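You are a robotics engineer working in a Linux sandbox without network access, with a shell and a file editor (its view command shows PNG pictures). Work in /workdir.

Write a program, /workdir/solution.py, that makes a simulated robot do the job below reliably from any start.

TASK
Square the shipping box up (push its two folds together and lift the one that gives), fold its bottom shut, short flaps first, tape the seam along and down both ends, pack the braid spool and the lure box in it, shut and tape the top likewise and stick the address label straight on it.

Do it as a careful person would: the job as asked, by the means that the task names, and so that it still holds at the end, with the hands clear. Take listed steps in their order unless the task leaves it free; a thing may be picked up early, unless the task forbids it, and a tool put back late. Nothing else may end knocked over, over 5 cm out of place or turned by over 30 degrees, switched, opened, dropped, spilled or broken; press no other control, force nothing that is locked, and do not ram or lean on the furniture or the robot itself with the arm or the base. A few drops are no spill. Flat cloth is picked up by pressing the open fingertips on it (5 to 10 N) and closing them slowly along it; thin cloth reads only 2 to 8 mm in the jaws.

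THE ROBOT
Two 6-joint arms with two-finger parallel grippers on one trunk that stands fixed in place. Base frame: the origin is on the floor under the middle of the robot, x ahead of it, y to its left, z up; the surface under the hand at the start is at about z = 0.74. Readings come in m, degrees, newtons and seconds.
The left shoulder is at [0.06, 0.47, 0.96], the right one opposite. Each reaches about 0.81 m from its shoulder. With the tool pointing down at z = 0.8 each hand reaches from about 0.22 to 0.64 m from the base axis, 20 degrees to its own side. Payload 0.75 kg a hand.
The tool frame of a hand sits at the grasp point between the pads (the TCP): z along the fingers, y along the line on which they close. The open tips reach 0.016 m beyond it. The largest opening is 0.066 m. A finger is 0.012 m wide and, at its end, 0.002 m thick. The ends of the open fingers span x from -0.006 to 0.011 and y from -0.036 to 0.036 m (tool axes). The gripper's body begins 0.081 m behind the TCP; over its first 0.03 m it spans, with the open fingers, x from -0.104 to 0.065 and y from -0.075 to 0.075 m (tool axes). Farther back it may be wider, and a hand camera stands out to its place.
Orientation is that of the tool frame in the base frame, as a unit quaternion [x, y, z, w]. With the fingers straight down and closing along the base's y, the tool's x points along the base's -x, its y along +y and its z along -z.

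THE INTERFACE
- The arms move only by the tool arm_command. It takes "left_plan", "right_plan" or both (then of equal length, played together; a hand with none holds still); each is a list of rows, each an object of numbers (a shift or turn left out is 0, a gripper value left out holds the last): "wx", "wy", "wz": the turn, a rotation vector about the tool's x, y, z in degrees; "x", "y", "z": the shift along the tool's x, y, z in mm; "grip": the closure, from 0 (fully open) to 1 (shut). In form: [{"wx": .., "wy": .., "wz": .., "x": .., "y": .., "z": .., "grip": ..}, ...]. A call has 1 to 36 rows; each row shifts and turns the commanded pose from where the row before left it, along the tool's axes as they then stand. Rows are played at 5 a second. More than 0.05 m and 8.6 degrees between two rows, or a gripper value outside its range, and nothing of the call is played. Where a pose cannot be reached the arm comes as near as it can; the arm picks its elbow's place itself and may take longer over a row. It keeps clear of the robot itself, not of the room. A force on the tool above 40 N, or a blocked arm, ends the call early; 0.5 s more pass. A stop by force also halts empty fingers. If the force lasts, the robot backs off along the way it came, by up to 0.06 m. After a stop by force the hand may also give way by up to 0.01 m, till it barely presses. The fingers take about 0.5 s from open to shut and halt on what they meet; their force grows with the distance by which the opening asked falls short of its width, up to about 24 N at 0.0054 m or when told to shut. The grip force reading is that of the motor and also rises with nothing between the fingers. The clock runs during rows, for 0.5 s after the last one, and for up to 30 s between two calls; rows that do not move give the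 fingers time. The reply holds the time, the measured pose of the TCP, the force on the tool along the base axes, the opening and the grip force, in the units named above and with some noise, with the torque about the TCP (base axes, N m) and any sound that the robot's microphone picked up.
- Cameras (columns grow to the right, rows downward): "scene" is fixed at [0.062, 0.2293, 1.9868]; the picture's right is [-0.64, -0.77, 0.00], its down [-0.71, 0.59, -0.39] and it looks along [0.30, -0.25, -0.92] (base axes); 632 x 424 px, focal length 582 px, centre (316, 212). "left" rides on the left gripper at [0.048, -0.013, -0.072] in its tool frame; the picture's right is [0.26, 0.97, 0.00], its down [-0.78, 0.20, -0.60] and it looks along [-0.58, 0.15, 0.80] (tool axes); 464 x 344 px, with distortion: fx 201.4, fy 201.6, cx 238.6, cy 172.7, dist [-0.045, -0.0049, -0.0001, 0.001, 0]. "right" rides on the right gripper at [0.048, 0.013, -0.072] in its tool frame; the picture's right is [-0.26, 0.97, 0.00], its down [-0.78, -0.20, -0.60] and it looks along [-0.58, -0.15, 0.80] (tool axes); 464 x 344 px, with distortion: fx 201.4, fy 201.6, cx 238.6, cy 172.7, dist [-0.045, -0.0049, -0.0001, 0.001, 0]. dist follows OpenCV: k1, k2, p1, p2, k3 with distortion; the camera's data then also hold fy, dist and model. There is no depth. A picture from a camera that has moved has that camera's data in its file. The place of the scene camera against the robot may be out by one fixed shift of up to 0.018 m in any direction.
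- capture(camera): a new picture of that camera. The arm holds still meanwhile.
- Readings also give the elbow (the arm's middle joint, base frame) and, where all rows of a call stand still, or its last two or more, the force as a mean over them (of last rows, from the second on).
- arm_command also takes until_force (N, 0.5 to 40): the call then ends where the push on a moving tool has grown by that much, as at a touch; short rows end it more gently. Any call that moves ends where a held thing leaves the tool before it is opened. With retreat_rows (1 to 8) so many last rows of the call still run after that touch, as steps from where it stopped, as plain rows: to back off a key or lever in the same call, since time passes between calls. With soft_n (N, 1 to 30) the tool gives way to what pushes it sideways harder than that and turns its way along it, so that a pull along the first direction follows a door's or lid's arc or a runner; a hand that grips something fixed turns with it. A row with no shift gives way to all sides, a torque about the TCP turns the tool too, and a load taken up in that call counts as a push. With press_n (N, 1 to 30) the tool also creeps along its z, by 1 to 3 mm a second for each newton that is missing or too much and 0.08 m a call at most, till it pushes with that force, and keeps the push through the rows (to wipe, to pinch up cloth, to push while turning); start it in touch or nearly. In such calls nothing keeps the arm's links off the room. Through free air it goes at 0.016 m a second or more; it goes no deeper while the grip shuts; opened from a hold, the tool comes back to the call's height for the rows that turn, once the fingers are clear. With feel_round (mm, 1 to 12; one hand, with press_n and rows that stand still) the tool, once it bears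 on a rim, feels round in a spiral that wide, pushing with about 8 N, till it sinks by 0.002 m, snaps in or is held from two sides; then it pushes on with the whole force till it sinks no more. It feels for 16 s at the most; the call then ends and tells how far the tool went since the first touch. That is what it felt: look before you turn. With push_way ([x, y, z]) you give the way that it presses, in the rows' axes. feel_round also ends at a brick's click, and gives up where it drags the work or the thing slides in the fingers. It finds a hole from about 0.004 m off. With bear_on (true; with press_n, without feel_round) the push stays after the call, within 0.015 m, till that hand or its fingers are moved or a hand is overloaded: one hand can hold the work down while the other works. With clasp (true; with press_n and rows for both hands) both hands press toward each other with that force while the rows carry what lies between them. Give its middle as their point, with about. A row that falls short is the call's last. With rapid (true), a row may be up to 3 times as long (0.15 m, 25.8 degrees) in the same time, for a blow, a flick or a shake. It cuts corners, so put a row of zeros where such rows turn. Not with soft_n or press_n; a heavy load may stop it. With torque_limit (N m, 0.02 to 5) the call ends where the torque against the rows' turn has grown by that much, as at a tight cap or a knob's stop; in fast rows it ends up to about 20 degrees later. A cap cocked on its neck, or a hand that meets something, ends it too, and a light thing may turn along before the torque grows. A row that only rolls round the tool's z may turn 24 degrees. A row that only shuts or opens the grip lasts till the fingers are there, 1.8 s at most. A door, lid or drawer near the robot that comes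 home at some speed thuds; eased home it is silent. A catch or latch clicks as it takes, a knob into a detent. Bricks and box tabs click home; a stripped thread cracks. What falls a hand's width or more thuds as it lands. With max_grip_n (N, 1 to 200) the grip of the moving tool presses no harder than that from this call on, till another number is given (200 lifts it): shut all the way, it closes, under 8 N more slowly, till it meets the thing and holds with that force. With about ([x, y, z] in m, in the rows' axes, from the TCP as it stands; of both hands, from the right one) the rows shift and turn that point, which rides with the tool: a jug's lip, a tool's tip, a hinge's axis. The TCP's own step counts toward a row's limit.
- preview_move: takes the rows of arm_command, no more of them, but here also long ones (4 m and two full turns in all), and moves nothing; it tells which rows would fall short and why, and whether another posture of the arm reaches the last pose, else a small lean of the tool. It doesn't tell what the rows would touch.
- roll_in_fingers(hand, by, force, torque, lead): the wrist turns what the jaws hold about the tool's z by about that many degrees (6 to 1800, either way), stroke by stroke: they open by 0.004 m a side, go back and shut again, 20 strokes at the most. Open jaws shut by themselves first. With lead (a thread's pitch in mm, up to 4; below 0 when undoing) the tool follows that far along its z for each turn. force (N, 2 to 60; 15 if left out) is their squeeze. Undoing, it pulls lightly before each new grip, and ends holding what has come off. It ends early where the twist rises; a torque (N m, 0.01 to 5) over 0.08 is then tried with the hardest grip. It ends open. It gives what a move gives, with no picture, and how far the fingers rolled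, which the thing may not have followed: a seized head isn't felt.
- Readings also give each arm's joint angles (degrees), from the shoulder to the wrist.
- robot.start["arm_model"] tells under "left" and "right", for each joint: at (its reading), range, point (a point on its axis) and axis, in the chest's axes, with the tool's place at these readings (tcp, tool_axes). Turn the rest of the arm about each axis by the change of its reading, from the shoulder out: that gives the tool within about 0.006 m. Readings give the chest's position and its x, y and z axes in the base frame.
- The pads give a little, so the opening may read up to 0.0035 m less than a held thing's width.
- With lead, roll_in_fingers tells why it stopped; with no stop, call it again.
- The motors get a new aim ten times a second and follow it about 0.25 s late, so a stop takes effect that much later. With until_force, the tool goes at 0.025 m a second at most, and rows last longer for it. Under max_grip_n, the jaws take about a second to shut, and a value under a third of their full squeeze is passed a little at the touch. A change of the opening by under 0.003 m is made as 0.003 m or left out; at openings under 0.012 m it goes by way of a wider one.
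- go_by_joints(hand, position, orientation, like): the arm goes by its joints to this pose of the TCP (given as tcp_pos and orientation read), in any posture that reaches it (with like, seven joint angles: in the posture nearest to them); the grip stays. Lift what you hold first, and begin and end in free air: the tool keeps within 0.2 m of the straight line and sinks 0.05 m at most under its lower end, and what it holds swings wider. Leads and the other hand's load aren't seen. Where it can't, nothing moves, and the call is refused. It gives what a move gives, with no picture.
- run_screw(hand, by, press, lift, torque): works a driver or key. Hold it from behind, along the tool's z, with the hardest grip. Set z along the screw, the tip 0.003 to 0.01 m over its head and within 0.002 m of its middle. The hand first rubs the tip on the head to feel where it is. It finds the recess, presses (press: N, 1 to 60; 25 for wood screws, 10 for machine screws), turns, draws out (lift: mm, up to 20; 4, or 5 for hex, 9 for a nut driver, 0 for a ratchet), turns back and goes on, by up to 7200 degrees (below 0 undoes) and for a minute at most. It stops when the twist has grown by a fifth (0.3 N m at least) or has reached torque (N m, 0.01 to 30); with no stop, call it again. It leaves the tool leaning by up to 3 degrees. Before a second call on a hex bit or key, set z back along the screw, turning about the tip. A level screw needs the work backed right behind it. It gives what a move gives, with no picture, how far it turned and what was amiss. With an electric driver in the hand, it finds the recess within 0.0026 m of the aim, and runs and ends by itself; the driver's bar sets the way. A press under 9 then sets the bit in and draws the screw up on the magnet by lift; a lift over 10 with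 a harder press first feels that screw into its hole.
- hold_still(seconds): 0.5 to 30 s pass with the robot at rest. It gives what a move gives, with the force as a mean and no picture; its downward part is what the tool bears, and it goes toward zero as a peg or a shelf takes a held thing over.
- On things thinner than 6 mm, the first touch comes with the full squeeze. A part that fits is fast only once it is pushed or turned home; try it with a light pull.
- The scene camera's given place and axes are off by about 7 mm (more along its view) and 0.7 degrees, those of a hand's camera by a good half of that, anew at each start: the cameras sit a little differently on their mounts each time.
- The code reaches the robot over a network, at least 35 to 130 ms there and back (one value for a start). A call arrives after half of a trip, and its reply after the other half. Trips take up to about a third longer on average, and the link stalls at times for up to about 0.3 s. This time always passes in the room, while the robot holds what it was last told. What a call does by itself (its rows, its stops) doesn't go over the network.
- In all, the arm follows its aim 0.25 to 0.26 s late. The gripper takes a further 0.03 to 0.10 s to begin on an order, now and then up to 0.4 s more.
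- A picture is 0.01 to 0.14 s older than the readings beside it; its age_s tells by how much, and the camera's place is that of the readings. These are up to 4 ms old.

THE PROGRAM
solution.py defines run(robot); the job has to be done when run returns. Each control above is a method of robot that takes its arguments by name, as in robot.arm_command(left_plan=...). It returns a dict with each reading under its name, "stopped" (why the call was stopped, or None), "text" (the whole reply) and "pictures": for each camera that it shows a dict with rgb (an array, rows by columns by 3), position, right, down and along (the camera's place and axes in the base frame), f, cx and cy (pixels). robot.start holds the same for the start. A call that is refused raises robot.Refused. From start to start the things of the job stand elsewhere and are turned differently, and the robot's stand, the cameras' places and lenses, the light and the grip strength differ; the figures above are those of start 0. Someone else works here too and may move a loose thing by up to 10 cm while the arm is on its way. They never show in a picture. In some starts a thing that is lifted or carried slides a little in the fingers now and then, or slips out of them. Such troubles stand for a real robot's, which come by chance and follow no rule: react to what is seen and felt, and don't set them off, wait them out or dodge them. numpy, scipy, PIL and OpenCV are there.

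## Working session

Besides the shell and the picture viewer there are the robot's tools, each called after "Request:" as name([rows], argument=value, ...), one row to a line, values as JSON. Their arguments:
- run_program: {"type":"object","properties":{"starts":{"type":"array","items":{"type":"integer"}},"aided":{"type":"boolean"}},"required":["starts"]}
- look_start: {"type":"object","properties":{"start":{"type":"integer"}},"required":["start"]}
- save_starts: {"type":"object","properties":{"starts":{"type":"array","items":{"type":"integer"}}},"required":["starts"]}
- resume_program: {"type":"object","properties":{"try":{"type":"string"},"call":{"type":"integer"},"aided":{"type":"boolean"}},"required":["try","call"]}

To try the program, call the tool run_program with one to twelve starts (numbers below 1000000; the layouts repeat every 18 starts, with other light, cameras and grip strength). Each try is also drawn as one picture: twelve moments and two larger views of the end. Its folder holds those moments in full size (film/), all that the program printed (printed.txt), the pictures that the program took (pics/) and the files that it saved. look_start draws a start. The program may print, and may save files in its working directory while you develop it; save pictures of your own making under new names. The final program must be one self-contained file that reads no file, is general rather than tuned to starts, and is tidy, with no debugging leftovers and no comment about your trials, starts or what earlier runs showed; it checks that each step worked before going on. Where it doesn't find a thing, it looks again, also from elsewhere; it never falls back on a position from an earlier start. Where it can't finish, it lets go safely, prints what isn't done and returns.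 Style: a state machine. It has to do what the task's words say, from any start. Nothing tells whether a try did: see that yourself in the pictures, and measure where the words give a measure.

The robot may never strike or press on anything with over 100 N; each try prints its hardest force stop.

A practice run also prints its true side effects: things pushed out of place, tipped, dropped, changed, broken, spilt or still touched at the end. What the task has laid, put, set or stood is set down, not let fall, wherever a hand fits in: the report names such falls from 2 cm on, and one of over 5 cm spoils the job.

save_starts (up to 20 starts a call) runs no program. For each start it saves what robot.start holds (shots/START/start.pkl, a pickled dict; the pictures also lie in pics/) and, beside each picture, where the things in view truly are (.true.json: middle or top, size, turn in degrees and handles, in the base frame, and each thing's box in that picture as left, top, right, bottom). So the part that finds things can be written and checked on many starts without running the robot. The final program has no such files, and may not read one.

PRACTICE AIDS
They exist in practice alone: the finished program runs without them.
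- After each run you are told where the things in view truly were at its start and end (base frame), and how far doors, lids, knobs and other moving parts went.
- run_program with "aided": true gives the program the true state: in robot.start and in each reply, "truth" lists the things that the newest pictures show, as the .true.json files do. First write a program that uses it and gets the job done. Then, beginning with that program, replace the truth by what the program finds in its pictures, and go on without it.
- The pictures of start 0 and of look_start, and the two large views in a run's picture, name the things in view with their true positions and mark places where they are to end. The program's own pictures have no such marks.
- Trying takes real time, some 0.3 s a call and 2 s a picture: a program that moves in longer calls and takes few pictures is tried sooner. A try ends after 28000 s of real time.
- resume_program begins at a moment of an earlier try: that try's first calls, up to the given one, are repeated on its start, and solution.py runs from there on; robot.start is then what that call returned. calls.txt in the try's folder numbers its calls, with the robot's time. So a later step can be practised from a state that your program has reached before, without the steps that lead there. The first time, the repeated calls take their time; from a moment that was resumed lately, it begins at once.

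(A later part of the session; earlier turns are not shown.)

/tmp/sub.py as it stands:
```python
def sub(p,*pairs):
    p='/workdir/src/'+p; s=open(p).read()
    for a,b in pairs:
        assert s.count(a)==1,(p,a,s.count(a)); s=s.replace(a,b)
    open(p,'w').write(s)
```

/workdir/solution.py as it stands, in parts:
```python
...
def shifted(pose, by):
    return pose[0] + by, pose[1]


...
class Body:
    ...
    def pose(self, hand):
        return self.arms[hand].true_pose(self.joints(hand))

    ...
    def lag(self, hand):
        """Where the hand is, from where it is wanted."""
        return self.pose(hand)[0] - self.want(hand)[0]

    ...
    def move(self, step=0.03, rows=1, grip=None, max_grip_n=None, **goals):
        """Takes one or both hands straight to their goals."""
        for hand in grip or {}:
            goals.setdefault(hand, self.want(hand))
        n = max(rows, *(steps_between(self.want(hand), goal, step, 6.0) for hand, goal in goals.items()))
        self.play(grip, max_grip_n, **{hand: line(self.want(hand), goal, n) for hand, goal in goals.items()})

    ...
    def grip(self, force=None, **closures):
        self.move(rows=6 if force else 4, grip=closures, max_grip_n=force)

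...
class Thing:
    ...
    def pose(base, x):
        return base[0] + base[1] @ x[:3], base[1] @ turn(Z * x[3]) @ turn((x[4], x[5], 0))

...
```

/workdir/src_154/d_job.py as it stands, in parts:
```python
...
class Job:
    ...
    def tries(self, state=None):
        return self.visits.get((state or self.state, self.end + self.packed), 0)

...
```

```bash
cd /workdir && sed -n 520,1067p src/d_job.py | head -c 29000
```

```text
        body.shift(0.012, left=0.025 * front + 0.07 * Z)
        self.straddle_flaps(0.02)
        body.shift(right=0.05 * (Z - front))
        body.swing(rim[0][2] + 0.06, {'right': 0}, right=PARK['right'])
        box.flaps[:4] = 90
        return 'check_flaps'

    def slide_box(self):
        """Clasps the folded box and slides it back to where the gun reaches both its ends."""
        body, box, goal = self.body, self.box, at_work(self.box)

        def hands(one, out=0.093, z=-0.035):
            return {hand: within_reach(hand, nudge(hand, one.rim(), out, z, -0.045)) for hand in HANDS}
        body.swing(box.middle[2] + 0.13, dict.fromkeys(HANDS, 0), **hands(box, 0.12, 0.05))
        body.move(0.015, **hands(box, 0.115))
        body.move(0.006, **hands(box))
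        self.squeeze(4, box.toward(goal, 0.5).rim()[1][:, 1])
        path = [hands(on_way) for on_way in [box] * 4 + box.way_to(goal, 0.006, 1.5)]
        body.play(**{hand: [poses[hand] for poses in path] for hand in HANDS})
        body.relax(*HANDS)
        body.move(0.004, **hands(goal, 0.115))
        body.move(**hands(goal, 0.12, 0.05))
        self.box = goal
        return 'check_tape'

    def hold_flaps(self):
        if not self.box.near(at_work(self.box), 0.022, 6) and self.tries('slide_box') < 4:
            return 'slide_box'
        self.park('right')
        self.straddle_flaps(0)
        self.box.flaps[:4] = 90
        return 'check_flaps'

    def check_flaps(self):
        """Both long flaps are down if the left fingertips lie at the rim's height on either side of the seam."""
        before = self.box
        m, S = self.see_box(['scene'], place=0.01, yaw=0 if self.tries('finish_tape') else 4).rim()
        if not self.box.near(before, 0.055, 18):
            raise Trouble('the box has slid away')
        p, R = self.body.pose('left')
        _, across, up = S.T @ (p + R @ TIP - m)
        if abs(across) < 0.024 and abs(up) < 0.016 and self.box.near(at_work(self.box), 0.035, 9):
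            self.done = 2 + 3 * self.end
            return 'fetch_gun'
        self.body.relax('left')
        self.body.shift(0.015, left=0.08 * Z)
        return 'hold_flaps'

    def straddle_flaps(self, across):
        """The open left hand comes down on both long flaps."""
        body, rim = self.body, self.box.rim()
        body.swing(rim[0][2] + 0.06, {'left': 0}, left=straddle(rim, across, 0.07))
        body.track(left=[straddle(rim, 0.9 * across * k, 0.05 * k) for k in np.linspace(1, 0, 11)])
        body.move(rows=3, left=straddle(rim, 0, -0.01))

    # ---- taping

    def fetch_gun(self):
        """Takes the gun by its handle and raises that in a light grip, till the gun rests against the palm."""
        body = self.body
        body.relax('right')
        middle, shift, yaw = REGION[GUN]
        pictures = self.look_right()
        gun, share = GUN.find(pictures, middle, shift, yaw if self.tries() < 3 else 180)
        if share < 0.35:
            self.upturned = upturned_gun(*pictures)
            if self.upturned and self.gun_home and self.tries('right_gun') < 2:
                return 'right_gun'
            return 'check_tape' if self.gun_astray and self.tries() > 5 else 'fetch_gun'
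        body.swing(0.84, right=backed(gun_grip(grippable(gun), 0), 0.09))
        near = self.confirmed(GUN, self.eyes.take('right'), gun)
        if not near:
            return 'fetch_gun'
        gun = grippable(near)
        self.gun_home = self.gun_home or gun
        self.held = self.seat = V(0.009, 0, -0.003), gun_tool(np.eye(3), 42).T
        body.move(right=backed(gun_grip(gun, 0), 0.05))
        body.settle('right')
        body.move(0.015, right=gun_grip(gun, 0))
        body.grip(10, right=1)
        if not (self.holds_gun() and self.gripped_as_seen('right', GUN, gun)):
            body.grip(200, right=0)
            body.shift(right=0.1 * Z)
            return 'fetch_gun'
        body.press('right', 2 * Z)
        body.play(right=[gun_grip(gun, raised) for raised in range(3, 55, 3)])
        body.grip(200, right=1)
        body.press('right', 4 * Z)
        body.move(right=gun_aloft(gun))
        if not self.holds_gun():
            return 'fetch_gun'
        return 'return_gun' if self.gun_astray else 'start_tape'

    def right_gun(self):
        """Stands a gun that has fallen on its wrong side up on its nose, turns it round and lays it down again."""
        body, (p, G) = self.body, self.upturned
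        start, goal = (p + 0.04 * G[:, 0], G), grippable((V(0.39, *self.gun_home[0][1:]), self.gun_home[1]))
        up = [gun_by_end(start, raised, 180) for raised in range(0, 91, 3)]
        down = [gun_by_end(goal, raised) for raised in range(90, -1, -3)]
        body.swing(0.9, {'right': 0.3}, right=backed(up[0], 0.1))
        body.move(0.015, right=up[0])
        body.grip(10, right=1)
        self.bearing = ('right',)
        body.press('right', 2 * Z)
        body.play(right=up + [backed(up[-1], 0.025)])
        body.swing(0.9, right=backed(down[0], 0.025))
        body.play(right=chain(body.want('right'), down, 0.008))
        body.relax('right')
        body.grip(200, right=0.3)
        self.bearing = ()
        body.shift(right=0.1 * Z)
        return 'fetch_gun'

    def holds_gun(self):
        return 0.017 < self.body.opening('right') < 0.029

    def gun_pose(self, along, up, tilt, flex=0.0):
        """The hand's pose that puts the roller at a place over the seam's line, if the gun gives by `flex` degrees."""
        m, S = self.box.rim()
        R = gun_axes(S, tilt - flex) @ self.held[1].T
        return m + S @ V(along, self.aside, up) - gun_axes(S, tilt) @ ROLLER - R @ self.held[0], R

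    def roll(self, along, up, tilt, push=(0, 0), flex=0.0, step=0.008):
        """Steers the roller to a place on the seam's line, pushing with so many newtons along that and upward."""
        m, S = self.box.rim()
        p, R = self.gun_pose(along, up, tilt, flex)
        grip, G = R @ self.held[0], R @ self.held[1]
        self.body.exert('right', (S @ V(push[0], 0, push[1]), grip + G @ ROLLER), (4 * Z, grip + G @ V(0.07, 0.01, 0)))
        self.body.move(step, 3, right=(p, R))
        p, R = self.body.pose('right')
        off = (p + R @ (self.held[0] + self.held[1] @ ROLLER) - m) @ S[:, 1]
        self.aside = np.clip(self.aside - 0.6 * (off - 0.003), -0.015, 0.02)

    def see_roller(self, *cameras):
        """Where the roller is from the middle of the seam. Also renews how the gun sits in the hand;
        by the hand's own camera alone only where it has clearly slid."""
        pictures = self.eyes.take('right') + self.take_past_box(*cameras)
        p, R = pictures[0].tool
        spreads = (0.004, 0.001, 0.003, 5, 1, 6) if cameras else (0.002, 0.001, 0.0005, 5, 0.3, 2)
        (origin, G), _ = GUN.fit(pictures, (p + R @ self.held[0], R @ self.held[1]), spreads, (30, 16, 8, 4, 3))
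        if not self.holds_gun():
            raise Trouble('the gun is not in the hand')
        held = R.T @ (origin - p), frame_y(R.T @ G[:, 2] * V(1, 0, 1), -Y)
        if cameras:
            self.seat = held
        slipped = np.linalg.norm(held[0] - self.seat[0]) > 0.006 or held[1][2, 0] < self.seat[1][2, 0] - 0.055
        self.held = held if slipped else self.seat
        m, S = self.box.rim()
        return S.T @ (origin + G @ ROLLER - m)

    def start_tape(self):
        """Sticks the tape on the far end, and rolls it up that and over the edge."""
        self.aside = 0.0
        self.body.swing(0.9, right=self.gun_pose(0.16, 0.035, 0))
        if not self.tries('finish_tape'):
            self.box = by_seam(self.box, *self.eyes.take('left'))
        self.see_roller('left')
        self.roll(0.165, -0.015, -10, step=0.015)
        self.see_roller('left')
        self.roll(0.155, -0.05, -15, step=0.015)
        self.brace(3)
        self.aside += 0.005
        rips, more = self.body.rips, 0
        for up, tilt, laid in ((-0.048, -14, 0), (-0.042, -12, 1), (-0.022, -7, 2), (0, 0, 2)):
            for more in range(more, 5):
                self.roll(0.136, up, tilt, (-3.3 - 0.6 * more, 0), 6.5 + more)
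                if self.body.rips >= rips + laid:
                    break
        wall, _, height = self.see_roller('left')
        self.box.middle += np.clip(wall - 0.129, -0.02, 0) * self.box.rim()[1][:, 0]
        while height < 0.008 and up < 0.05:
            up += np.clip(0.012 - height, 0.005, 0.015)
            self.roll(0.133, up, 2, (-1.5, 0), 3)
            height = self.see_roller('left')[2]
        self.brace(0)
        for along in (0.101, 0.088, 0.075):
            self.level, up = 0.014, up + 0.004
            self.roll(along, up, 0)
            self.bear_down(along - 0.004, 0)
            self.roll_on(0.07, 0)
            if self.see_roller('left')[0] < 0.098:
                return 'finish_tape'
        raise Trouble('the roller does not get over the edge')

    def brace(self, force):
        """The left hand pushes along the seam, against the gun."""
        self.body.press('left', force * self.box.rim()[1][:, 0] - 2.3 * abs(force) * Z)
        self.body.move(rows=4, left=self.body.want('left'))

    def bear_down(self, along, tilt):
        self.roll(along, self.level, tilt, (0, -self.roller_force * cosd(tilt)))

    def roll_on(self, along, tilt):
        self.level += np.clip(self.body.lag('right')[2], -0.004, 0.004)
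        self.bear_down(along, tilt)

    def roll_seam(self):
        """Rolls along the seam. Where no tape is heard to come off the roll, goes back and presses harder."""
        stop = 1
        while stop < len(SEAM):
            rips = self.body.rips
            self.roll_on(*SEAM[stop])
            silent = self.body.rips == rips
            if silent or stop in (2, 4):
                self.see_roller()
            if silent and self.roller_force < 12:
                stop = max(stop - 2, 0)
                along, tilt = SEAM[stop]
                self.roll(along, self.level + 0.002, tilt)
                self.roller_force += 2
                self.bear_down(along - 0.004, tilt)
            stop += 1

    def finish_tape(self):
        """The left hand moves aside; the gun goes on along the seam and down the near end, and cuts the tape."""
        body = self.body
        rim = self.box.rim()
        body.relax('left')
        body.shift(0.012, left=rim[1] @ V(-0.01, 0, 0.05))
        body.move(left=side_hold(rim, 0.03))
        body.move(0.01, left=side_hold(rim, -0.008))
        self.see_box(['scene'], place=0.008)
        self.roll_seam()
        self.aside += 0.004
        self.roll(-0.124, self.level - 0.004, 52, (0, -3))
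        self.roll(-0.135, -0.002, 60, (0, -2))
        rips, push = body.rips, 1.8
        self.roll(-0.136, -0.016, 66, (1.2, -1))
        self.brace(-2)
        for up, laid in ((-0.016, 1), (-0.026, 2), (-0.037, 2), (-0.047, 3), (-0.053, 3)):
            for push in np.arange(push, 4.01, 0.44):
                self.roll_near_end(up, push)
                if body.rips >= rips + laid:
                    break
        for along, up, tilt in ((-0.17, -0.045, 58), (-0.19, -0.005, 35), (-0.22, 0.065, 15)):
            self.roll(along, up, tilt)
        return 'return_gun'

    def roll_near_end(self, up, push):
        """Pushes the roller on the near end. Where that swings the gun aside in the fingers, lines it up anew."""
        held = self.held
        self.roll(-0.139 + 0.003 * push, up, 68, (push, 0))
        self.see_roller()
        if self.held[1][2, 0] < held[1][2, 0] - 0.04:
            self.roll(-0.139, up, 68)
            self.roll(-0.139 + 0.003 * push, up, 68, (push, 0))
        else:
            self.held = held

    def return_gun(self):
        """Sets the gun's nose down where it lay, and lowers the handle in a light grip."""
        body, home = self.body, self.gun_home
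        body.relax('left')
        body.shift(0.015, left=0.05 * Z)
        body.swing(self.box.middle[2] + 0.1, left=PARK['left'])
        if not self.holds_gun():
            return 'check_gun' if home else 'check_tape'
        body.press('right', 4 * Z)
        self.aside = -0.2
        if body.want('right')[0][0] < 0.3:
            body.move(right=self.gun_pose(-0.1, 0.06, 0))
        if body.want('right')[0][1] > -0.35:
            body.move(right=self.gun_pose(0.1, max(0.04, 0.95 - self.box.rim()[0][2]), 0))
        body.swing(0.9, right=gun_aloft(home))
        self.see_roller()
        tip = np.maximum(self.held[1].T @ (TIP - self.held[0]), (-1, -1, -0.02))
        raised = math.degrees(math.asin(self.held[1][2, 0]))
        body.move(right=backed(gun_grip(home, raised, tip), 0.02))
        body.press('right', 2 * Z)
        body.move(0.006, right=gun_grip(home, raised, tip))
        body.grip(10, right=1)
        body.play(right=[gun_grip(home, angle, tip) for angle in np.linspace(raised, 0, 17)])
        body.relax('right')
        body.grip(200, right=0)
        body.shift(right=0.1 * Z)
        return 'check_gun'

    def check_gun(self):
        self.body.relax('right')
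        self.body.swing(self.box.middle[2] + 0.12, {'right': 0}, right=backed(gun_grip(self.gun_home, 0), 0.1))
        gun, share = GUN.refit(self.eyes.take('right'), self.gun_home)
        self.gun_astray = bool(share < 0.5 or steps_between(self.gun_home, gun, 0.025, 14) > 1)
        return 'fetch_gun' if self.gun_astray and self.tries() < 4 else 'check_tape'

    def check_tape(self):
        rim = self.box.rim()
        self.body.swing(rim[0][2] + 0.1, dict.fromkeys(HANDS, 0), **{hand: end_look(hand, rim) for hand in HANDS})
        box = self.see_box(['scene', *HANDS], scan=[FRONT, BACK], place=0.015, yaw=5, flaps=(4, 0, 4, 0))
        places = [(along, 0) for along in np.linspace(-0.1, 0.1, 6)]
        places += itertools.product((-0.122, 0.122), (0.014, 0.03, 0.047)[:3 if self.tries('finish_tape') < 3 else 2])
        if all([tape_shown(self.pictures, box.rim(), *place) for place in places]):
            box.flaps[:4], self.done = 90, 3 + 3 * self.end
            return 'pick_label' if self.end else 'turn_over'
        return 'hold_flaps'

    # ---- packing

    def turn_over(self):
        """Clasps the box between the two hands, lifts it, turns it over and sets it down on its bottom."""
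        body, box = self.body, self.box
        start, high, end = box.middle - 0.019 * Z, V(0.38, -0.04, 0.99), PACK_PLACE + 0.019 * Z
        low = V(max(start[0], 0.38), *start[1:])
        keys = np.array([(*start, box.yaw(), 0, 36, min(32 + 300 * (low - start)[0], 42)), (*low, -15, 0, 34, 4),
                         (*low + 0.02 * Z, -15, 0, 30, 0), (*low + 0.09 * Z, -12, 0, 10, 0),
                         (*high, 0, 0, 0, 0), (*high, 0, -90, 0, 0), (*high, 0, -180, 0, 0),
                         (*end + V(0, -0.025, 0.085), 0, -180, 0, 0), (*end + V(0, -0.025, 0.025), 0, -180, -30, 0),
                         (*end + 0.012 * Z, 0, -180, -36, -3), (*end - 0.004 * Z, 0, -180, -38, -8)])

        def hands(key, gap=0.0, up=0.0):
            return {hand: shifted(clasp(hand, key, gap), up * Z) for hand in HANDS}
        body.swing(1.0, dict.fromkeys(HANDS, 0), **hands(keys[0], 0.03, 0.09))
        if self.box_has_moved():
            return 'turn_over'
        body.move(**hands(keys[0], 0.025))
        body.move(0.006, **hands(keys[0]))
        for first, last in zip([keys[0], *keys], keys):
            self.squeeze(6, rot(Z, last[3]) @ Y)
            path = [hands(key) for key in np.linspace(first, last, 11)[1:]]
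            body.play(**{hand: [poses[hand] for poses in path] for hand in HANDS})
            self.bearing = HANDS
            if (body.lag('right') - body.lag('left')) @ rot(Z, last[3]) @ Y > 0.035:
                self.bearing = ()
                raise Trouble('the box is not between the hands')
        self.bearing = ()
        body.relax(*HANDS)
        body.move(rows=8, **hands(keys[-1]))
        body.move(0.008, **hands(keys[-1], 0.015, 0.005))
        body.move(**hands(keys[-1], 0.04, 0.15))
        self.box, self.end = Box(PACK_PLACE, STANDING, 180 - box.corner, [0] * 4 + [90] * 4), 1
        return 'place_box'

    def place_box(self):
        box = self.inspect()
        bottom_up = Box((*box.middle[:2], BOTTOM_UP_Z), box.axes, box.corner, [90] * 4 + [0] * 4)
        tape_on_top = all(tape_shown(self.pictures, bottom_up.rim(), along, 0) for along in (-0.06, -0.02, 0.02, 0.06))
        self.end = 0 if tape_on_top and not self.packed else 1
        if not self.end:
            self.box = bottom_up
            return 'turn_over'
        goal = box.moved(PACK_PLACE, STANDING)
        if box.near(goal, 0.014, 8):
            self.park('right')
            return 'pick_item'
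        self.move_box(goal)
        return 'place_box'

    def find_item(self, pictures, *near):
        """Seeks the next item in its region, or `near` a place within a distance.
        Once the hand has held one, it is also sought as it may lie after a fall."""
        upright = ITEMS[self.packed]
        *region, yaw = REGION[upright.thing]
        found = [(item, *item.thing.find(pictures, *(near or region), yaw))
                 for item in [upright] + FALLEN[upright.thing] * bool(self.item)]
        return max(found, key=lambda one: one[2])

    def pick_item(self):
        body = self.body
        body.relax('left')
        pictures = self.look_left()
        item, place, share = self.find_item(pictures)
        if share < (0.48 if self.tries() < 4 else 0.33):
            return 'look_inside' if self.tries() > 2 else 'pick_item'
        others = [later.thing for later in ITEMS[self.packed + 1:]]
        solids = joined(self.box.panels(), TRUNK, *obstacles(pictures, LABEL, *others))
        manner = roomiest(item, place, solids, 5 + 5 * self.tries())
        grip = item_grip(place, item.offset, *manner)
        out = way_out(*BULK[ITEMS[self.packed].thing], place, grip, solids)
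        body.swing(0.95, left=shifted(grip, 0.2 * Z))
        body.move(left=shifted(grip, 0.075 * Z))
        body.settle('left')
        near = self.confirmed(item.thing, self.take_past_box('left'), place)
        if not near:
            body.shift(left=0.125 * Z)
            return 'pick_item'
        self.item, self.picked = item, item_grip(near, item.offset, *manner)
        body.move(left=shifted(self.picked, 0.045 * Z))
        body.settle('left')
        body.move(0.01, left=self.picked)
        if body.lag('left')[2] < 0.014:
            body.grip(18, left=1)
        if not (self.holds(item) and self.gripped_as_seen('left', item.thing, near)):
            body.grip(left=0)
        elif out.any():
            self.picked = shifted(self.picked, out)
            body.move(0.008, 3, left=shifted(self.picked, 0.01 * Z))
        body.press('left', Z)
        body.shift(0.02, left=0.22 * Z)
        return 'place_item' if self.holds(item) else 'place_box'

    def holds(self, item):
        return item.width - 0.014 < self.body.opening('left') < 0.06

    def place_item(self):
        body, item = self.body, self.item

        def over(z, leaning=25, across=-0.03):
            S = self.box.rim()[1]
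            R = lean(-S[:, 0], item.tilt, facing(S[:, 1], leaning))
            return within_reach('left', at(self.box.middle + S @ V(item.along, across, z - TOP_UP_Z), R))
        self.bearing = ('left',)
        body.swing(0.96, left=over(0.975, 32, 0.06))
        box = self.see_box(['scene', 'left'], place=0.01, yaw=3)
        self.droop = 0 if item.thing is SPOOL else droop(item, self.pictures[-1])
        if self.droop > 15 + 4 * self.tries() or not box.near(Box(PACK_PLACE, STANDING), 0.03, 15):
            return 'put_item_back'
        body.move(left=over(0.97, 35))
        body.move(0.015, left=over(0.9, 28))
        for z in *np.linspace(0.87, 0.764, 5), 0.764:
            body.track(left=line(body.want('left'), over(z), 2))
            if body.lag('left')[2] > 0.022:
                break
        body.relax('left')
        held = self.holds(item)
        down = body.lag('left')[2] < 0.014 and self.see_box(['scene'], place=0.01, yaw=3).near(box, 0.05, 20)
        self.box = box
        if down:
            body.grip(200, left=1 - min(item.width + 0.011, 0.066) / 0.066)
        body.move(0.015, left=over(0.88))
        body.move(left=over(0.97, 30, 0))
        self.bearing = ()
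        if not held:
            return 'look_inside'
        return self.next_item() if down else 'put_item_back'

    def put_item_back(self):
        """Sets the item down where it lay; one that droops is laid down about its low end."""
        body, toward = self.body, unit(self.picked[1][:, 0] * V(1, 1, 0))
        arc = [shifted(self.picked, 0.095 * (sind(angle) * Z + (1 - cosd(angle)) * toward))
               for angle in np.linspace(self.droop, 0, 8)]
        body.swing(0.96, left=shifted(self.picked, 0.22 * Z))
        body.play(left=chain(body.want('left'), arc, 0.015))
        body.relax('left')
        body.grip(200, left=0)
        self.bearing = ()
        body.shift(left=0.22 * Z)
        return 'place_box'

    def next_item(self):
        self.packed += 1
        if self.packed < len(ITEMS):
            return 'pick_item'
        self.done = 4
        return 'shut_end'

    def look_inside(self):
        """Looks whether an item that has left the hand lies in the box."""
        floor = V(*self.box.middle[:2], TABLE + 0.007)
        self.body.swing(0.97, dict.fromkeys(HANDS, 0), left=PARK['left'],
                        right=look('right', floor, facing(-Y, 0), 0.32, 30))
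        pictures = self.take_past_box('right', 'scene')
        self.park('right')
        _, (p, _), share = self.find_item(pictures, floor, 0.09)
        inside = (np.abs((p - floor) @ self.box.rim()[1]) < V(0.11, 0.075, 1)).all()
        return self.next_item() if share > 0.5 and inside else 'pick_item'

    # ---- labelling

    def pick_label(self):
        """Pinches the end of the label that stands out of the feeder, and draws the label off."""
        body = self.body
        self.park('right')
        label, share = LABEL.find(self.look_left(), *REGION[LABEL])
        if share < 0.5:
            return 'pick_label'

        def pinch(x, z):
            return label_pinch(label[0] + label[1] @ V(x - 0.057, 0, z), label[1][:, 0], 16, self.slant)
        self.slant = max(-10, heading(label[0] - SHOULDER['left']) + 18 - heading(label[1][:, 0]))
        room = min(clearance(hand_points(pinch(x, 0)), self.box.panels()) for x in (-0.035, -0.01, 0.014))
        if room < 0.02 and self.tries() < 3:
            return 'make_room'
        body.swing(0.9, {'left': 0.4}, left=pinch(-0.05, 0.07))
        label = self.confirmed(LABEL, self.eyes.take('left', 'scene'), label)
        if not label:
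            return 'pick_label'
        body.move(left=pinch(-0.03, 0.008))
        body.settle('left')
        body.move(0.008, left=pinch(0.014, -0.001))
        body.grip(200, left=1)
        for x, z in ((-0.006, 0.007), (-0.026, 0.017), (-0.036, 0.06), (-0.036, 0.14)):
            body.move(0.01, left=pinch(x, z))
        return 'lay_label'

    def make_room(self):
        """Pushes the shut box away from the feeder."""
        body, rim = self.body, self.box.rim()
        body.swing(0.88, left=nudge('left', rim, 0.11, 0.04))
        for step, out, z in ((0.015, 0.105, -0.025), (0.005, 0.045, -0.025), (0.015, 0.08, 0.05)):
            body.move(step, left=nudge('left', rim, out, z))
        self.park('left')
        self.see_box(['scene'], self.box.moved(self.box.middle - 0.04 * rim[1][:, 1]), place=0.02, yaw=8)
        return 'pick_label'

    def lay_label(self):
        """Lines the label up with the seam and lays it beside that; the right hand pins it as the left lets go."""
        body = self.body
        m, S = rim = self.box.rim()
        aside, turned = LABEL_ASIDE, 0.0

        def over(along, up):
            return label_pinch(m + S @ V(along, aside, up), rot(Z, turned) @ S[:, 0], 20, self.slant)
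        body.swing(m[2] + 0.1, {'right': 0}, left=over(-0.04, 0.11), right=label_look(rim))
        m, S = rim = self.see_box(['scene', 'right'], place=0.01, yaw=3).rim()
        for _ in range(2):
            body.move(0.01, left=over(-0.025, 0.072))
            body.settle('left')
            hanging = rot(Z, turned) @ S @ rot(Y, 35)
            guess = m + S @ V(-0.025, aside, 0.072) + 0.043 * hanging[:, 0], hanging
            (p, R), share = LABEL.fit(self.eyes.take('right', 'scene'), guess, (0.006, 0.006, 0.003, 6, 4, 6),
                                      (16, 8, 4, 3))
            if share < 0.3:
                return 'pick_label'
            askew = heading(S.T @ R[:, 0])
            turned -= askew
            aside -= (p - m) @ S[:, 1] - 0.035 * sind(askew) - LABEL_ASIDE
        for along, up in ((-0.025, 0.07), (-0.028, 0.05), (-0.035, 0.03), (-0.04, 0.015), (-0.042, 0.008)):
            body.move(0.006, left=over(along, up))
        body.swing(m[2] + 0.06, {'right': 1}, right=dab(m + S @ V(0.03, LABEL_ASIDE, 0.05), S))
        body.move(0.008, right=dab(m + S @ V(0.03, LABEL_ASIDE, -0.005), S))
        body.grip(left=0.8)
        body.move(0.005, left=over(-0.08, 0.012))
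        body.move(left=over(-0.11, 0.07))
        return 'press_label'

    def see_label(self):
        """Where the label lies on the box, and whether it is straight and wholly on the top."""
        body, rim = self.body, self.box.rim()
        body.shift(0.015, right=0.04 * Z)
        body.swing(rim[0][2] + 0.06, dict.fromkeys(HANDS, 0), left=PARK['left'], right=label_look(rim))
        m, S = self.see_box(['scene', 'right'], place=0.01, yaw=3).rim()
        (p, R), share = LABEL.refit(self.pictures, (m + S @ V(0, LABEL_ASIDE, 0.002), S))
        return p, share > 0.5 and abs(heading(S.T @ R[:, 0])) < 5 and abs((p - m) @ S[:, 1]) < 0.05

    def press_label(self):
        body = self.body
        middle, _ = self.see_label()
        S = self.box.rim()[1]
        body.swing(middle[2] + 0.06, {'right': 1}, right=dab(middle + 0.03 * Z, S))
        for along, across in itertools.product((0, 0.042, -0.042), (0, 0.024, -0.024)):
            above, below = (dab(middle + S @ V(along, across, up), S) for up in (0.012, -0.009))
            body.play(right=[above] * 2 + line(above, below, 3) + [below] * 3 + line(below, above, 2) + [above])
        if self.see_label()[1]:
            self.done = len(STEPS)
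        return 'leave'


def run(robot):
    Job(robot).run()
```

```bash
cd /workdir && sed -n 960,1067p src/d_job.py; cat /tmp/sub.py
```

```text
            return 'pick_item'
        self.done = 4
        return 'shut_end'

    def look_inside(self):
        """Looks whether an item that has left the hand lies in the box."""
        floor = V(*self.box.middle[:2], TABLE + 0.007)
        self.body.swing(0.97, dict.fromkeys(HANDS, 0), left=PARK['left'],
                        right=look('right', floor, facing(-Y, 0), 0.32, 30))
        pictures = self.take_past_box('right', 'scene')
        self.park('right')
        _, (p, _), share = self.find_item(pictures, floor, 0.09)
        inside = (np.abs((p - floor) @ self.box.rim()[1]) < V(0.11, 0.075, 1)).all()
        return self.next_item() if share > 0.5 and inside else 'pick_item'

    # ---- labelling

    def pick_label(self):
        """Pinches the end of the label that stands out of the feeder, and draws the label off."""
        body = self.body
        self.park('right')
        label, share = LABEL.find(self.look_left(), *REGION[LABEL])
        if share < 0.5:
            return 'pick_label'

        def pinch(x, z):
            return label_pinch(label[0] + label[1] @ V(x - 0.057, 0, z), label[1][:, 0], 16, self.slant)
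        self.slant = max(-10, heading(label[0] - SHOULDER['left']) + 18 - heading(label[1][:, 0]))
        room = min(clearance(hand_points(pinch(x, 0)), self.box.panels()) for x in (-0.035, -0.01, 0.014))
        if room < 0.02 and self.tries() < 3:
            return 'make_room'
        body.swing(0.9, {'left': 0.4}, left=pinch(-0.05, 0.07))
        label = self.confirmed(LABEL, self.eyes.take('left', 'scene'), label)
        if not label:
            return 'pick_label'
        body.move(left=pinch(-0.03, 0.008))
        body.settle('left')
        body.move(0.008, left=pinch(0.014, -0.001))
        body.grip(200, left=1)
        for x, z in ((-0.006, 0.007), (-0.026, 0.017), (-0.036, 0.06), (-0.036, 0.14)):
            body.move(0.01, left=pinch(x, z))
        return 'lay_label'

    def make_room(self):
        """Pushes the shut box away from the feeder."""
        body, rim = self.body, self.box.rim()
        body.swing(0.88, left=nudge('left', rim, 0.11, 0.04))
        for step, out, z in ((0.015, 0.105, -0.025), (0.005, 0.045, -0.025), (0.015, 0.08, 0.05)):
            body.move(step, left=nudge('left', rim, out, z))
        self.park('left')
        self.see_box(['scene'], self.box.moved(self.box.middle - 0.04 * rim[1][:, 1]), place=0.02, yaw=8)
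        return 'pick_label'

    def lay_label(self):
        """Lines the label up with the seam and lays it beside that; the right hand pins it as the left lets go."""
        body = self.body
        m, S = rim = self.box.rim()
        aside, turned = LABEL_ASIDE, 0.0

        def over(along, up):
            return label_pinch(m + S @ V(along, aside, up), rot(Z, turned) @ S[:, 0], 20, self.slant)
        body.swing(m[2] + 0.1, {'right': 0}, left=over(-0.04, 0.11), right=label_look(rim))
        m, S = rim = self.see_box(['scene', 'right'], place=0.01, yaw=3).rim()
        for _ in range(2):
            body.move(0.01, left=over(-0.025, 0.072))
            body.settle('left')
            hanging = rot(Z, turned) @ S @ rot(Y, 35)
            guess = m + S @ V(-0.025, aside, 0.072) + 0.043 * hanging[:, 0], hanging
            (p, R), share = LABEL.fit(self.eyes.take('right', 'scene'), guess, (0.006, 0.006, 0.003, 6, 4, 6),
                                      (16, 8, 4, 3))
            if share < 0.3:
                return 'pick_label'
            askew = heading(S.T @ R[:, 0])
            turned -= askew
            aside -= (p - m) @ S[:, 1] - 0.035 * sind(askew) - LABEL_ASIDE
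        for along, up in ((-0.025, 0.07), (-0.028, 0.05), (-0.035, 0.03), (-0.04, 0.015), (-0.042, 0.008)):
            body.move(0.006, left=over(along, up))
        body.swing(m[2] + 0.06, {'right': 1}, right=dab(m + S @ V(0.03, LABEL_ASIDE, 0.05), S))
        body.move(0.008, right=dab(m + S @ V(0.03, LABEL_ASIDE, -0.005), S))
        body.grip(left=0.8)
        body.move(0.005, left=over(-0.08, 0.012))
        body.move(left=over(-0.11, 0.07))
        return 'press_label'

    def see_label(self):
        """Where the label lies on the box, and whether it is straight and wholly on the top."""
        body, rim = self.body, self.box.rim()
        body.shift(0.015, right=0.04 * Z)
        body.swing(rim[0][2] + 0.06, dict.fromkeys(HANDS, 0), left=PARK['left'], right=label_look(rim))
        m, S = self.see_box(['scene', 'right'], place=0.01, yaw=3).rim()
        (p, R), share = LABEL.refit(self.pictures, (m + S @ V(0, LABEL_ASIDE, 0.002), S))
        return p, share > 0.5 and abs(heading(S.T @ R[:, 0])) < 5 and abs((p - m) @ S[:, 1]) < 0.05

    def press_label(self):
        body = self.body
        middle, _ = self.see_label()
        S = self.box.rim()[1]
        body.swing(middle[2] + 0.06, {'right': 1}, right=dab(middle + 0.03 * Z, S))
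        for along, across in itertools.product((0, 0.042, -0.042), (0, 0.024, -0.024)):
            above, below = (dab(middle + S @ V(along, across, up), S) for up in (0.012, -0.009))
            body.play(right=[above] * 2 + line(above, below, 3) + [below] * 3 + line(below, above, 2) + [above])
        if self.see_label()[1]:
            self.done = len(STEPS)
        return 'leave'


def run(robot):
    Job(robot).run()
def sub(p,*pairs):
    p='/workdir/src/'+p; s=open(p).read()
    for a,b in pairs:
        assert s.count(a)==1,(p,a,s.count(a)); s=s.replace(a,b)
    open(p,'w').write(s)
```

```bash
cd /workdir && sed -n 1,444p src/a_core.py
```

```text
"""Squares a flat shipping box, tapes its bottom, packs it, tapes its top and labels it.

The program first calibrates both arms and all cameras on the flat box. From then on it works in
one true frame, finds things by fitting their outlines in the pictures, and runs a state machine
in which every state checks its result before it names the next one.
"""
import contextlib
import copy
import itertools
import math
from collections import namedtuple

import cv2
import numpy as np
from scipy.spatial.transform import Rotation

# ---------------------------------------------------------------------------------- geometry

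X, Y, Z = np.eye(3)
TABLE = 0.74
HANDS = ('left', 'right')


class Trouble(Exception):
    """A step cannot be carried out."""


def V(*values):
    return np.array(values, float)


def unit(v):
    return np.asarray(v, float) / np.linalg.norm(v)


def sind(degrees):
    return math.sin(math.radians(degrees))


def cosd(degrees):
    return math.cos(math.radians(degrees))


def heading(v):
    return math.degrees(math.atan2(v[1], v[0]))


def wrap(degrees, period=360):
    return (degrees + period / 2) % period - period / 2


def turn(vector):
    """The rotation matrix of a rotation vector in degrees."""
    return cv2.Rodrigues(np.radians(np.asarray(vector, float)))[0]


def rot(axis, degrees):
    return turn(unit(axis) * degrees)


def turn_of(R):
    return np.degrees(Rotation.from_matrix(R).as_rotvec())


def frame_y(z, y):
    """Axes with the given z, and y as near to the given one as that allows."""
    z = unit(z)
    y = unit(y - z * (y @ z))
    return np.column_stack([np.cross(y, z), y, z])


def frame_x(z, x):
    """Axes with the given z, and x as near to the given one as that allows."""
    z = unit(z)
    x = unit(x - z * (x @ z))
    return np.column_stack([x, np.cross(z, x), z])


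DOWN = frame_y(-Z, Y)
TIP = V(0, 0, 0.016)


def lean(toward, degrees, R=DOWN):
    """The tool axes R with the wrist leaning toward a level direction."""
    return rot(np.cross(Z, toward), degrees) @ R


def at(point, R, offset=TIP):
    """The tool pose that puts the fingertips (or another point of the tool) on a point."""
    return point - R @ offset, R


def shifted(pose, by):
    return pose[0] + by, pose[1]


def backed(pose, by):
    return shifted(pose, -by * pose[1][:, 2])


def blend(a, b, part):
    return a[0] + (b[0] - a[0]) * part, a[1] @ turn(turn_of(a[1].T @ b[1]) * part)


def steps_between(a, b, shift, angle):
    return max(1, math.ceil(np.linalg.norm(b[0] - a[0]) / shift),
               math.ceil(np.linalg.norm(turn_of(a[1].T @ b[1])) / angle))


def line(a, b, n):
    return [blend(a, b, k / n) for k in range(1, n + 1)]


def chain(start, poses, shift=0.03, angle=6.0):
    path = []
    for pose in poses:
        path += line(start, pose, steps_between(start, pose, shift, angle))
        start = pose
    return path


# -------------------------------------------------------------------------------- kinematics

SHOULDER = {'left': V(0.06, 0.47, 0.96), 'right': V(0.06, -0.47, 0.96)}
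READING_SIGN = {'left': V(-1, 1, 1, -1, 1, -1), 'right': np.ones(6)}
UPPER_ARM, FOREARM, HAND, ELBOW_KINK, REACH = 0.3059, 0.300, 0.1998, 11.31, 0.598
LOW, HIGH = V(-175, -104, 2, -175, -105, -175), V(175, 70, 178, 175, 126, 175)


def fk(hand, q):
    """The TCP, the tool's axes, the elbow and the wrist at the joint angles q."""
    waist = turn(Z * q[0])
    elbow = SHOULDER[hand] + waist @ turn(Y * (q[1] + ELBOW_KINK)) @ Z * UPPER_ARM
    fore = waist @ turn(Y * (q[1] + q[2]))
    wrist = elbow + fore @ Z * FOREARM
    R = fore @ turn(Z * q[3]) @ turn(Y * q[4]) @ turn(Z * q[5])
    return wrist + R @ Z * HAND, R, elbow, wrist


def stretch(hand, pose):
    return np.linalg.norm(pose[0] - HAND * pose[1][:, 2] - SHOULDER[hand])


def within_reach(hand, pose):
    """The pose, drawn level toward the shoulder till the arm reaches it."""
    inward = unit((SHOULDER[hand] - pose[0] + HAND * pose[1][:, 2]) * V(1, 1, 0))
    ways = [shifted(pose, by * inward) for by in np.arange(0, 0.15, 0.002)]
    return next((way for way in ways if stretch(hand, way) < REACH), ways[-1])


def ik(hand, pose, near=None):
    """The joint angles that come nearest to a pose; of the two wrists, the one like `near`."""
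    w = pose[0] - HAND * pose[1][:, 2] - SHOULDER[hand]
    d = np.clip(np.linalg.norm(w), 0.06, UPPER_ARM + FOREARM - 0.001)
    bend = 180 - math.degrees(math.acos((UPPER_ARM ** 2 + FOREARM ** 2 - d * d) / (2 * UPPER_ARM * FOREARM)))
    raised = math.degrees(math.atan2(math.hypot(w[0], w[1]), w[2])
                          - math.acos((UPPER_ARM ** 2 + d * d - FOREARM ** 2) / (2 * UPPER_ARM * d)))
    M = (turn(Z * heading(w)) @ turn(Y * (raised + bend))).T @ pose[1]
    roll, pitch = heading(M[:, 2]), math.degrees(math.acos(np.clip(M[2, 2], -1, 1)))
    twist = heading((-M[2, 0], M[2, 1]))
    arm = [heading(w), raised - ELBOW_KINK, bend + ELBOW_KINK]
    both = V(*arm, roll, pitch, twist), V(*arm, wrap(roll + 180), -pitch, wrap(twist + 180))
    return both[0] if near is None else min(both, key=lambda q: np.abs(q - near).sum())


def margin(hand, pose):
    """Roughly how many degrees are left to the nearest limit of the arm at this pose."""
    q = ik(hand, pose)
    return min(np.min(q - LOW), np.min(HIGH - q), (REACH - stretch(hand, pose)) * 300)


def jacobian(hand, q):
    p, R, elbow, wrist = fk(hand, q)
    waist = turn(Z * q[0])
    fore = waist @ turn(Y * (q[1] + q[2]))
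    axes = np.array([Z, waist @ Y, waist @ Y, fore @ Z, fore @ turn(Z * q[3]) @ Y, R @ Z])
    points = np.array([SHOULDER[hand], SHOULDER[hand], elbow, wrist, wrist, wrist])
    return np.vstack([np.cross(axes, p - points).T, axes.T])


def slab(x0, x1, y0, y1, z0, z1):
    """A block as its middle, axes and half sizes."""
    return V(x0 + x1, y0 + y1, z0 + z1) / 2, np.eye(3), V(x1 - x0, y1 - y0, z1 - z0) / 2


def rod(a, b, radius):
    along = unit(b - a)
    return (a + b) / 2, frame_y(along, X if abs(along[0]) < 0.9 else Y), V(radius, radius, np.linalg.norm(b - a) / 2)


def blocks(slabs, p=np.zeros(3), R=np.eye(3)):
    """Blocks given in the frame (p, R), as three arrays in the outer frame."""
    middles, axes, halves = (np.array(column) for column in zip(*slabs))
    return p + middles @ R.T, R @ axes, halves


def joined(*groups):
    return tuple(np.concatenate(column) for column in zip(*groups))


def finger_slabs(opening):
    slabs = [slab(-0.03, 0.03, -0.08, 0.08, -0.11, -0.078)]
    for side, (z0, z1, thick, wide) in itertools.product((1, -1), (
            (-0.01, 0.019, 0.009, 0.012), (-0.035, -0.01, 0.018, 0.02), (-0.08, -0.035, 0.04, 0.027))):
        slabs.append(slab(-wide, wide, *sorted((side * (opening / 2 - 0.003), side * (opening / 2 + thick))), z0, z1))
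    return slabs


BODY_SLABS = [slab(0.03, 0.075, -0.035, 0.035, -0.11, -0.065), slab(-0.115, -0.03, -0.035, 0.035, -0.155, -0.1),
              slab(-0.045, 0.045, -0.045, 0.045, -0.23, -0.11)]
HAND_POINTS = np.array([(x, side * y, z) for side in (1, -1) for x, y, z in (
    (0, 0.036, 0.016), (0, 0.046, -0.012), (0, 0.056, -0.031), (0, 0.066, -0.05), (0, 0.075, -0.09),
    (0.065, 0.025, -0.065), (0.065, 0.025, -0.11), (-0.11, 0.025, -0.105), (-0.11, 0.025, -0.15), (0, 0.04, -0.2))])


def hand_points(pose):
    return pose[0] + HAND_POINTS @ pose[1].T


def clearance(points, solids):
    """How far some points stay from some blocks."""
    middles, axes, halves = solids
    return (np.abs((points - middles[:, None]) @ axes) - halves[:, None]).max(2).min()


# ------------------------------------------------------------------------------------ motion

STIFFNESS = V(43, 265, 227, 78, 37, 10.4)       # N m per radian of each joint
FRICTION_LAG = V(0.3, 0.55, 0.5, 0.3, 0.15, 0.3)  # degrees by which each joint trails its aim
MOST_LOAD = V(7, 0.5, 0.5, 7, 3, 0)
MOST_STRETCH = 0.602  # from the shoulder to the wrist; any farther, and the elbow may snap through
WRENCH_STEP = V(1, 1, 2, 0.25, 0.25, 0.25)


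class Arm:
    """Turns the true poses that are wanted of one arm into the poses to command.

    The command leads the wanted pose by the arm's calibration, its sag, its friction, and the
    give of its soft joints under the force that the hand is to exert.
    """

    def __init__(self, hand):
        self.hand = hand
        self.zero, self.base = np.zeros(6), np.zeros(3)
        self.way, self.bias, self.load, self.load_goal, self.wrench, self.wrench_goal = np.zeros((6, 6))
        self.q = self.want = self.command = None

    def unload(self):
        self.bias, self.load, self.load_goal, self.wrench, self.wrench_goal = np.zeros((5, 6))

    def true_pose(self, q):
        p, R = fk(self.hand, q)[:2]
        return p + self.base, R

    def joints(self, pose, near=None):
        return ik(self.hand, shifted(pose, -self.base), near)

    def sag(self, q):
        p, _, elbow, wrist = fk(self.hand, q)
        out = turn(Z * q[0]) @ X
        upper, fore, tool = (elbow - SHOULDER[self.hand]) @ out, (wrist - elbow) @ out, (p - wrist) @ out
        return V(0, 0.4 - 3.2 * upper - 3.0 * fore - 1.3 * tool, -0.55, 0, -0.17 - 2.3 * tool, 0)

    def aim(self, pose):
        q = self.joints(pose, self.q)
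        self.way = np.clip(self.way + (q - self.q) / 0.3, -1, 1)
        self.load = self.load + np.clip(self.load_goal - self.load, -0.7, 0.7)
        self.wrench = self.wrench + np.clip(self.wrench_goal - self.wrench, -WRENCH_STEP, WRENCH_STEP)
        give = np.degrees(jacobian(self.hand, q).T @ self.wrench / STIFFNESS)
        motor = q - self.zero + give + self.sag(q) + FRICTION_LAG * self.way + self.bias + self.load
        p, R, _, wrist = fk(self.hand, np.clip(motor, LOW + 1.5, HIGH - 1.5))
        out = wrist - SHOULDER[self.hand]
        self.q, self.want, self.command = q, pose, (p - max(np.linalg.norm(out) - MOST_STRETCH, 0) * unit(out), R)
        return self.command


def row(a, b, grip):
    """The row of a plan that leads from one pose to another."""
    values = np.r_[a[1].T @ (b[0] - a[0]) * 1000, turn_of(a[1].T @ b[1]), [] if grip is None else grip]
    return dict(zip(('x', 'y', 'z', 'wx', 'wy', 'wz', 'grip'), values.tolist()))


class Blocked(Trouble):
    """A move was cut short."""


class Body:
    """The two arms, moved along paths of true poses."""

    def __init__(self, robot):
        self.robot, self.last, self.rips = robot, robot.start, 0
        self.arms = {hand: Arm(hand) for hand in HANDS}
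        self.start_afresh(*HANDS)

    def call(self, name, **arguments):
        reply = getattr(self.robot, name)(**arguments)
        if 'left_tcp_pos' in reply:
            self.last = reply
        self.rips += sum(text.count(' rip') for text in reply['text'].split('\n') if text.startswith('heard'))
        return reply

    def read_pose(self, hand):
        return np.array(self.last[hand + '_tcp_pos']), Rotation.from_quat(self.last[hand + '_orientation']).as_matrix()

    def read_joints(self, hand):
        rough = np.delete(self.last[hand + '_joint angles'], 2) * READING_SIGN[hand]
        q = ik(hand, self.read_pose(hand), rough)
        return q if abs(q[4]) > 5 else rough

    def joints(self, hand):
        return self.read_joints(hand) + self.arms[hand].zero

    def pose(self, hand):
        return self.arms[hand].true_pose(self.joints(hand))

    def want(self, hand):
        return self.arms[hand].want

    def lag(self, hand):
        """Where the hand is, from where it is wanted."""
        return self.pose(hand)[0] - self.want(hand)[0]

    def opening(self, hand):
        return self.last[hand + '_gripper_width']

    def outline(self, seen_by):
        """Blocks round all of the robot that can hide things from a camera."""
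        groups = []
        for hand in HANDS:
            _, _, elbow, wrist = fk(hand, self.joints(hand))
            own = hand == seen_by
            groups.append(blocks(finger_slabs(self.opening(hand)) + BODY_SLABS * (not own), *self.pose(hand)))
            groups.append(blocks([rod(SHOULDER[hand], elbow, 0.045), rod(elbow, wrist, 0.04)]))
        return joined(*groups)

    def reset(self, hand, pose=None):
        """Goes through free air to a pose by the joints, which also renews the commanded pose."""
        arm = copy.copy(self.arms[hand])
        pose = pose or self.pose(hand)
        arm.unload()
        arm.q = arm.joints(pose)
        p, R = arm.aim(pose)
        self.call('go_by_joints', hand=hand, position=p.tolist(),
                  orientation=Rotation.from_matrix(R).as_quat().tolist(),
                  like=np.insert(arm.q * READING_SIGN[hand], 2, 0).tolist())
        self.arms[hand] = arm

    def commands(self, paths):
        """The poses to command for these paths, from the present ones on and one row apart."""
        commands = {hand: [self.arms[hand].command] for hand in paths}
        for i in range(max(map(len, paths.values()))):
            legs = {hand: (self.want(hand), path[min(i, len(path) - 1)]) for hand, path in paths.items()}
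            parts = max(steps_between(*leg, 0.034, 6.2) for leg in legs.values())
            for part in range(1, parts + 1):
                aims = {hand: self.arms[hand].aim(blend(*leg, part / parts)) for hand, leg in legs.items()}
                count = max(steps_between(commands[hand][-1], aims[hand], 0.048, 8.4) for hand in paths)
                for hand, poses in commands.items():
                    poses += line(poses[-1], aims[hand], count)
        return commands

    def play(self, grip=None, max_grip_n=None, **paths):
        """Plays a path for one or both hands; `grip` gives hands their closures."""
        commands, extra = self.commands(paths), {'max_grip_n': max_grip_n} if max_grip_n else {}
        plans = {hand + '_plan': [row(*pair, (grip or {}).get(hand)) for pair in zip(poses, poses[1:])]
                 for hand, poses in commands.items()}
        for first in range(0, max(map(len, plans.values())), 36):
            reply = self.call('arm_command', **{name: plan[first:first + 36] for name, plan in plans.items()}, **extra)
            if reply['stopped'] or 'out of reach' in reply['text']:
                self.start_afresh(*paths)
                for hand in () if reply['stopped'] else paths:
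                    with contextlib.suppress(self.robot.Refused):
                        self.reset(hand)
                raise Blocked(reply['stopped'] or 'a pose was out of reach')

    def start_afresh(self, *hands):
        """Takes the poses where the hands are for the wanted and commanded ones."""
        for hand in hands:
            arm = self.arms[hand]
            arm.q, arm.want, arm.command = self.joints(hand), self.pose(hand), self.read_pose(hand)
            arm.unload()

    def move(self, step=0.03, rows=1, grip=None, max_grip_n=None, **goals):
        """Takes one or both hands straight to their goals."""
        for hand in grip or {}:
            goals.setdefault(hand, self.want(hand))
        n = max(rows, *(steps_between(self.want(hand), goal, step, 6.0) for hand, goal in goals.items()))
        self.play(grip, max_grip_n, **{hand: line(self.want(hand), goal, n) for hand, goal in goals.items()})

    def shift(self, step=0.03, **shifts):
        self.move(step, **{hand: shifted(self.want(hand), by) for hand, by in shifts.items()})

    def grip(self, force=None, **closures):
        self.move(rows=6 if force else 4, grip=closures, max_grip_n=force)

    def joint_path(self, hand, goal, floor):
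        """A path that is straight in the joints, raised where the hand would sink below the floor."""
        arm = self.arms[hand]
        q0, q1 = arm.q, arm.joints(goal)
        n = math.ceil(np.linalg.norm(q1 - q0) / 6) + 1
        path = [arm.true_pose(q0 + (q1 - q0) * k / n) for k in range(n + 1)]
        points = np.array([hand_points(pose) for pose in path])
        lowest = points[..., 2].min(1)
        ramps = [lowest[end] + 2 * np.linalg.norm((points - points[end])[..., :2], axis=2).max(1) for end in (0, -1)]
        floors = np.minimum(floor, np.minimum(*ramps))
        return [shifted(pose, Z * lift) for pose, lift in zip(path, np.maximum(floors - lowest, 0))][1:]

    def swing(self, floor=1.0, grip=None, **goals):
        """Takes one or both hands through free air to their goals, whatever turn that needs."""
        self.play(grip, **{hand: self.joint_path(hand, goal, floor) for hand, goal in goals.items()})

    def settle(self, *hands, within=0.0015):
        """Takes out what is left between the wanted and the measured poses, in free air."""
        for _ in range(2):
            off = [hand for hand in hands if np.linalg.norm(self.lag(hand)) > within]
            for hand in off:
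                arm = self.arms[hand]
                error = np.clip(arm.q - self.joints(hand), -1.0, 1.0)
                error *= np.abs(error) > 0.08
                arm.way = np.where(error != 0, np.sign(error), arm.way)
                arm.bias = np.clip(arm.bias + 0.5 * error, -1.0, 1.0)
            if off:
                self.play(**{hand: [self.want(hand)] * 2 for hand in off})

    def track(self, every=3, **paths):
        """Plays paths against a side load, which it learns on the way from the joints' give."""
        for first in range(0, max(map(len, paths.values())), every):
            self.play(**{hand: path[first:first + every] or path[-1:] for hand, path in paths.items()})
            for hand in paths:
                arm = self.arms[hand]
                arm.load_goal = np.clip(arm.load + 0.9 * (arm.q - self.joints(hand)), -MOST_LOAD, MOST_LOAD)

    def exert(self, hand, *forces):
        """From the next move on the hand exerts these forces, each given with its offset from the TCP."""
        self.arms[hand].wrench_goal = sum((np.r_[f, np.cross(offset, f)] for f, offset in forces), np.zeros(6))

    def press(self, hand, force):
        self.exert(hand, (force, np.zeros(3)))

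    def relax(self, *hands):
        for hand in hands:
            self.arms[hand].load_goal, self.arms[hand].wrench_goal = np.zeros((2, 6))

    def wait(self, seconds):
        self.call('hold_still', seconds=seconds)
```

```bash
cd /workdir && python3 - <<'E'
exec(open('/tmp/sub.py').read())
sub('d_job.py',("""        body.move(0.01, left=self.picked)
        if body.lag('left')[2] < 0.014:
            body.grip(18, left=1)
""","""        for up in (0.022, 0.011, 0):
            if body.lag('left')[2] < 0.004 + 0.003 * self.tries():
                body.move(0.01, left=shifted(self.picked, up * Z))
        if body.pose('left')[0][2] < self.picked[0][2] + 0.014:
            body.grip(18, left=1)
"""))
E
python3 dev/mk.py final && awk 'length>120' solution.py | wc -l; python3 -m pyflakes solution.py 2>&1 | head; grep -n -i "truth\|open(\|pickle\|imwrite\|start [0-9]\|try [0-9]" solution.py | head; grep -n "print(" solution.py; wc solution.py; cp -r src src_155; cp solution.py solution_final_155.py
```

```text
0
python3.13: No module named pyflakes
1016:def pushed_open(box, corner):
1031:        hands.append(fold_push('left', pushed_open(slid(goal, 85), 85), 0.008))
1551:            self.box = pushed_open(slid(box, reached), corner)
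1577:    def check_open(self):
1026:    def footprint(one):
1032:        points = np.vstack([footprint(goal), *map(hand_points, hands)])
1033:        free = min(clearance(points, solids), farthest + enough - footprint(goal)[:, 0].max(), enough)
1035:        return 1000 * free + 100 * upright - 60 * np.linalg.norm(footprint(goal) - footprint(box), axis=1).max()
1036:    farthest = max(0.6, footprint(box)[:, 0].max())
1305:        print('Not done: ' + ', '.join(undone) if undone else 'The box is packed, taped and labelled.')
1311:            print(f'Trouble in {state}: {trouble}')
  2307  13290 110814 solution.py
```

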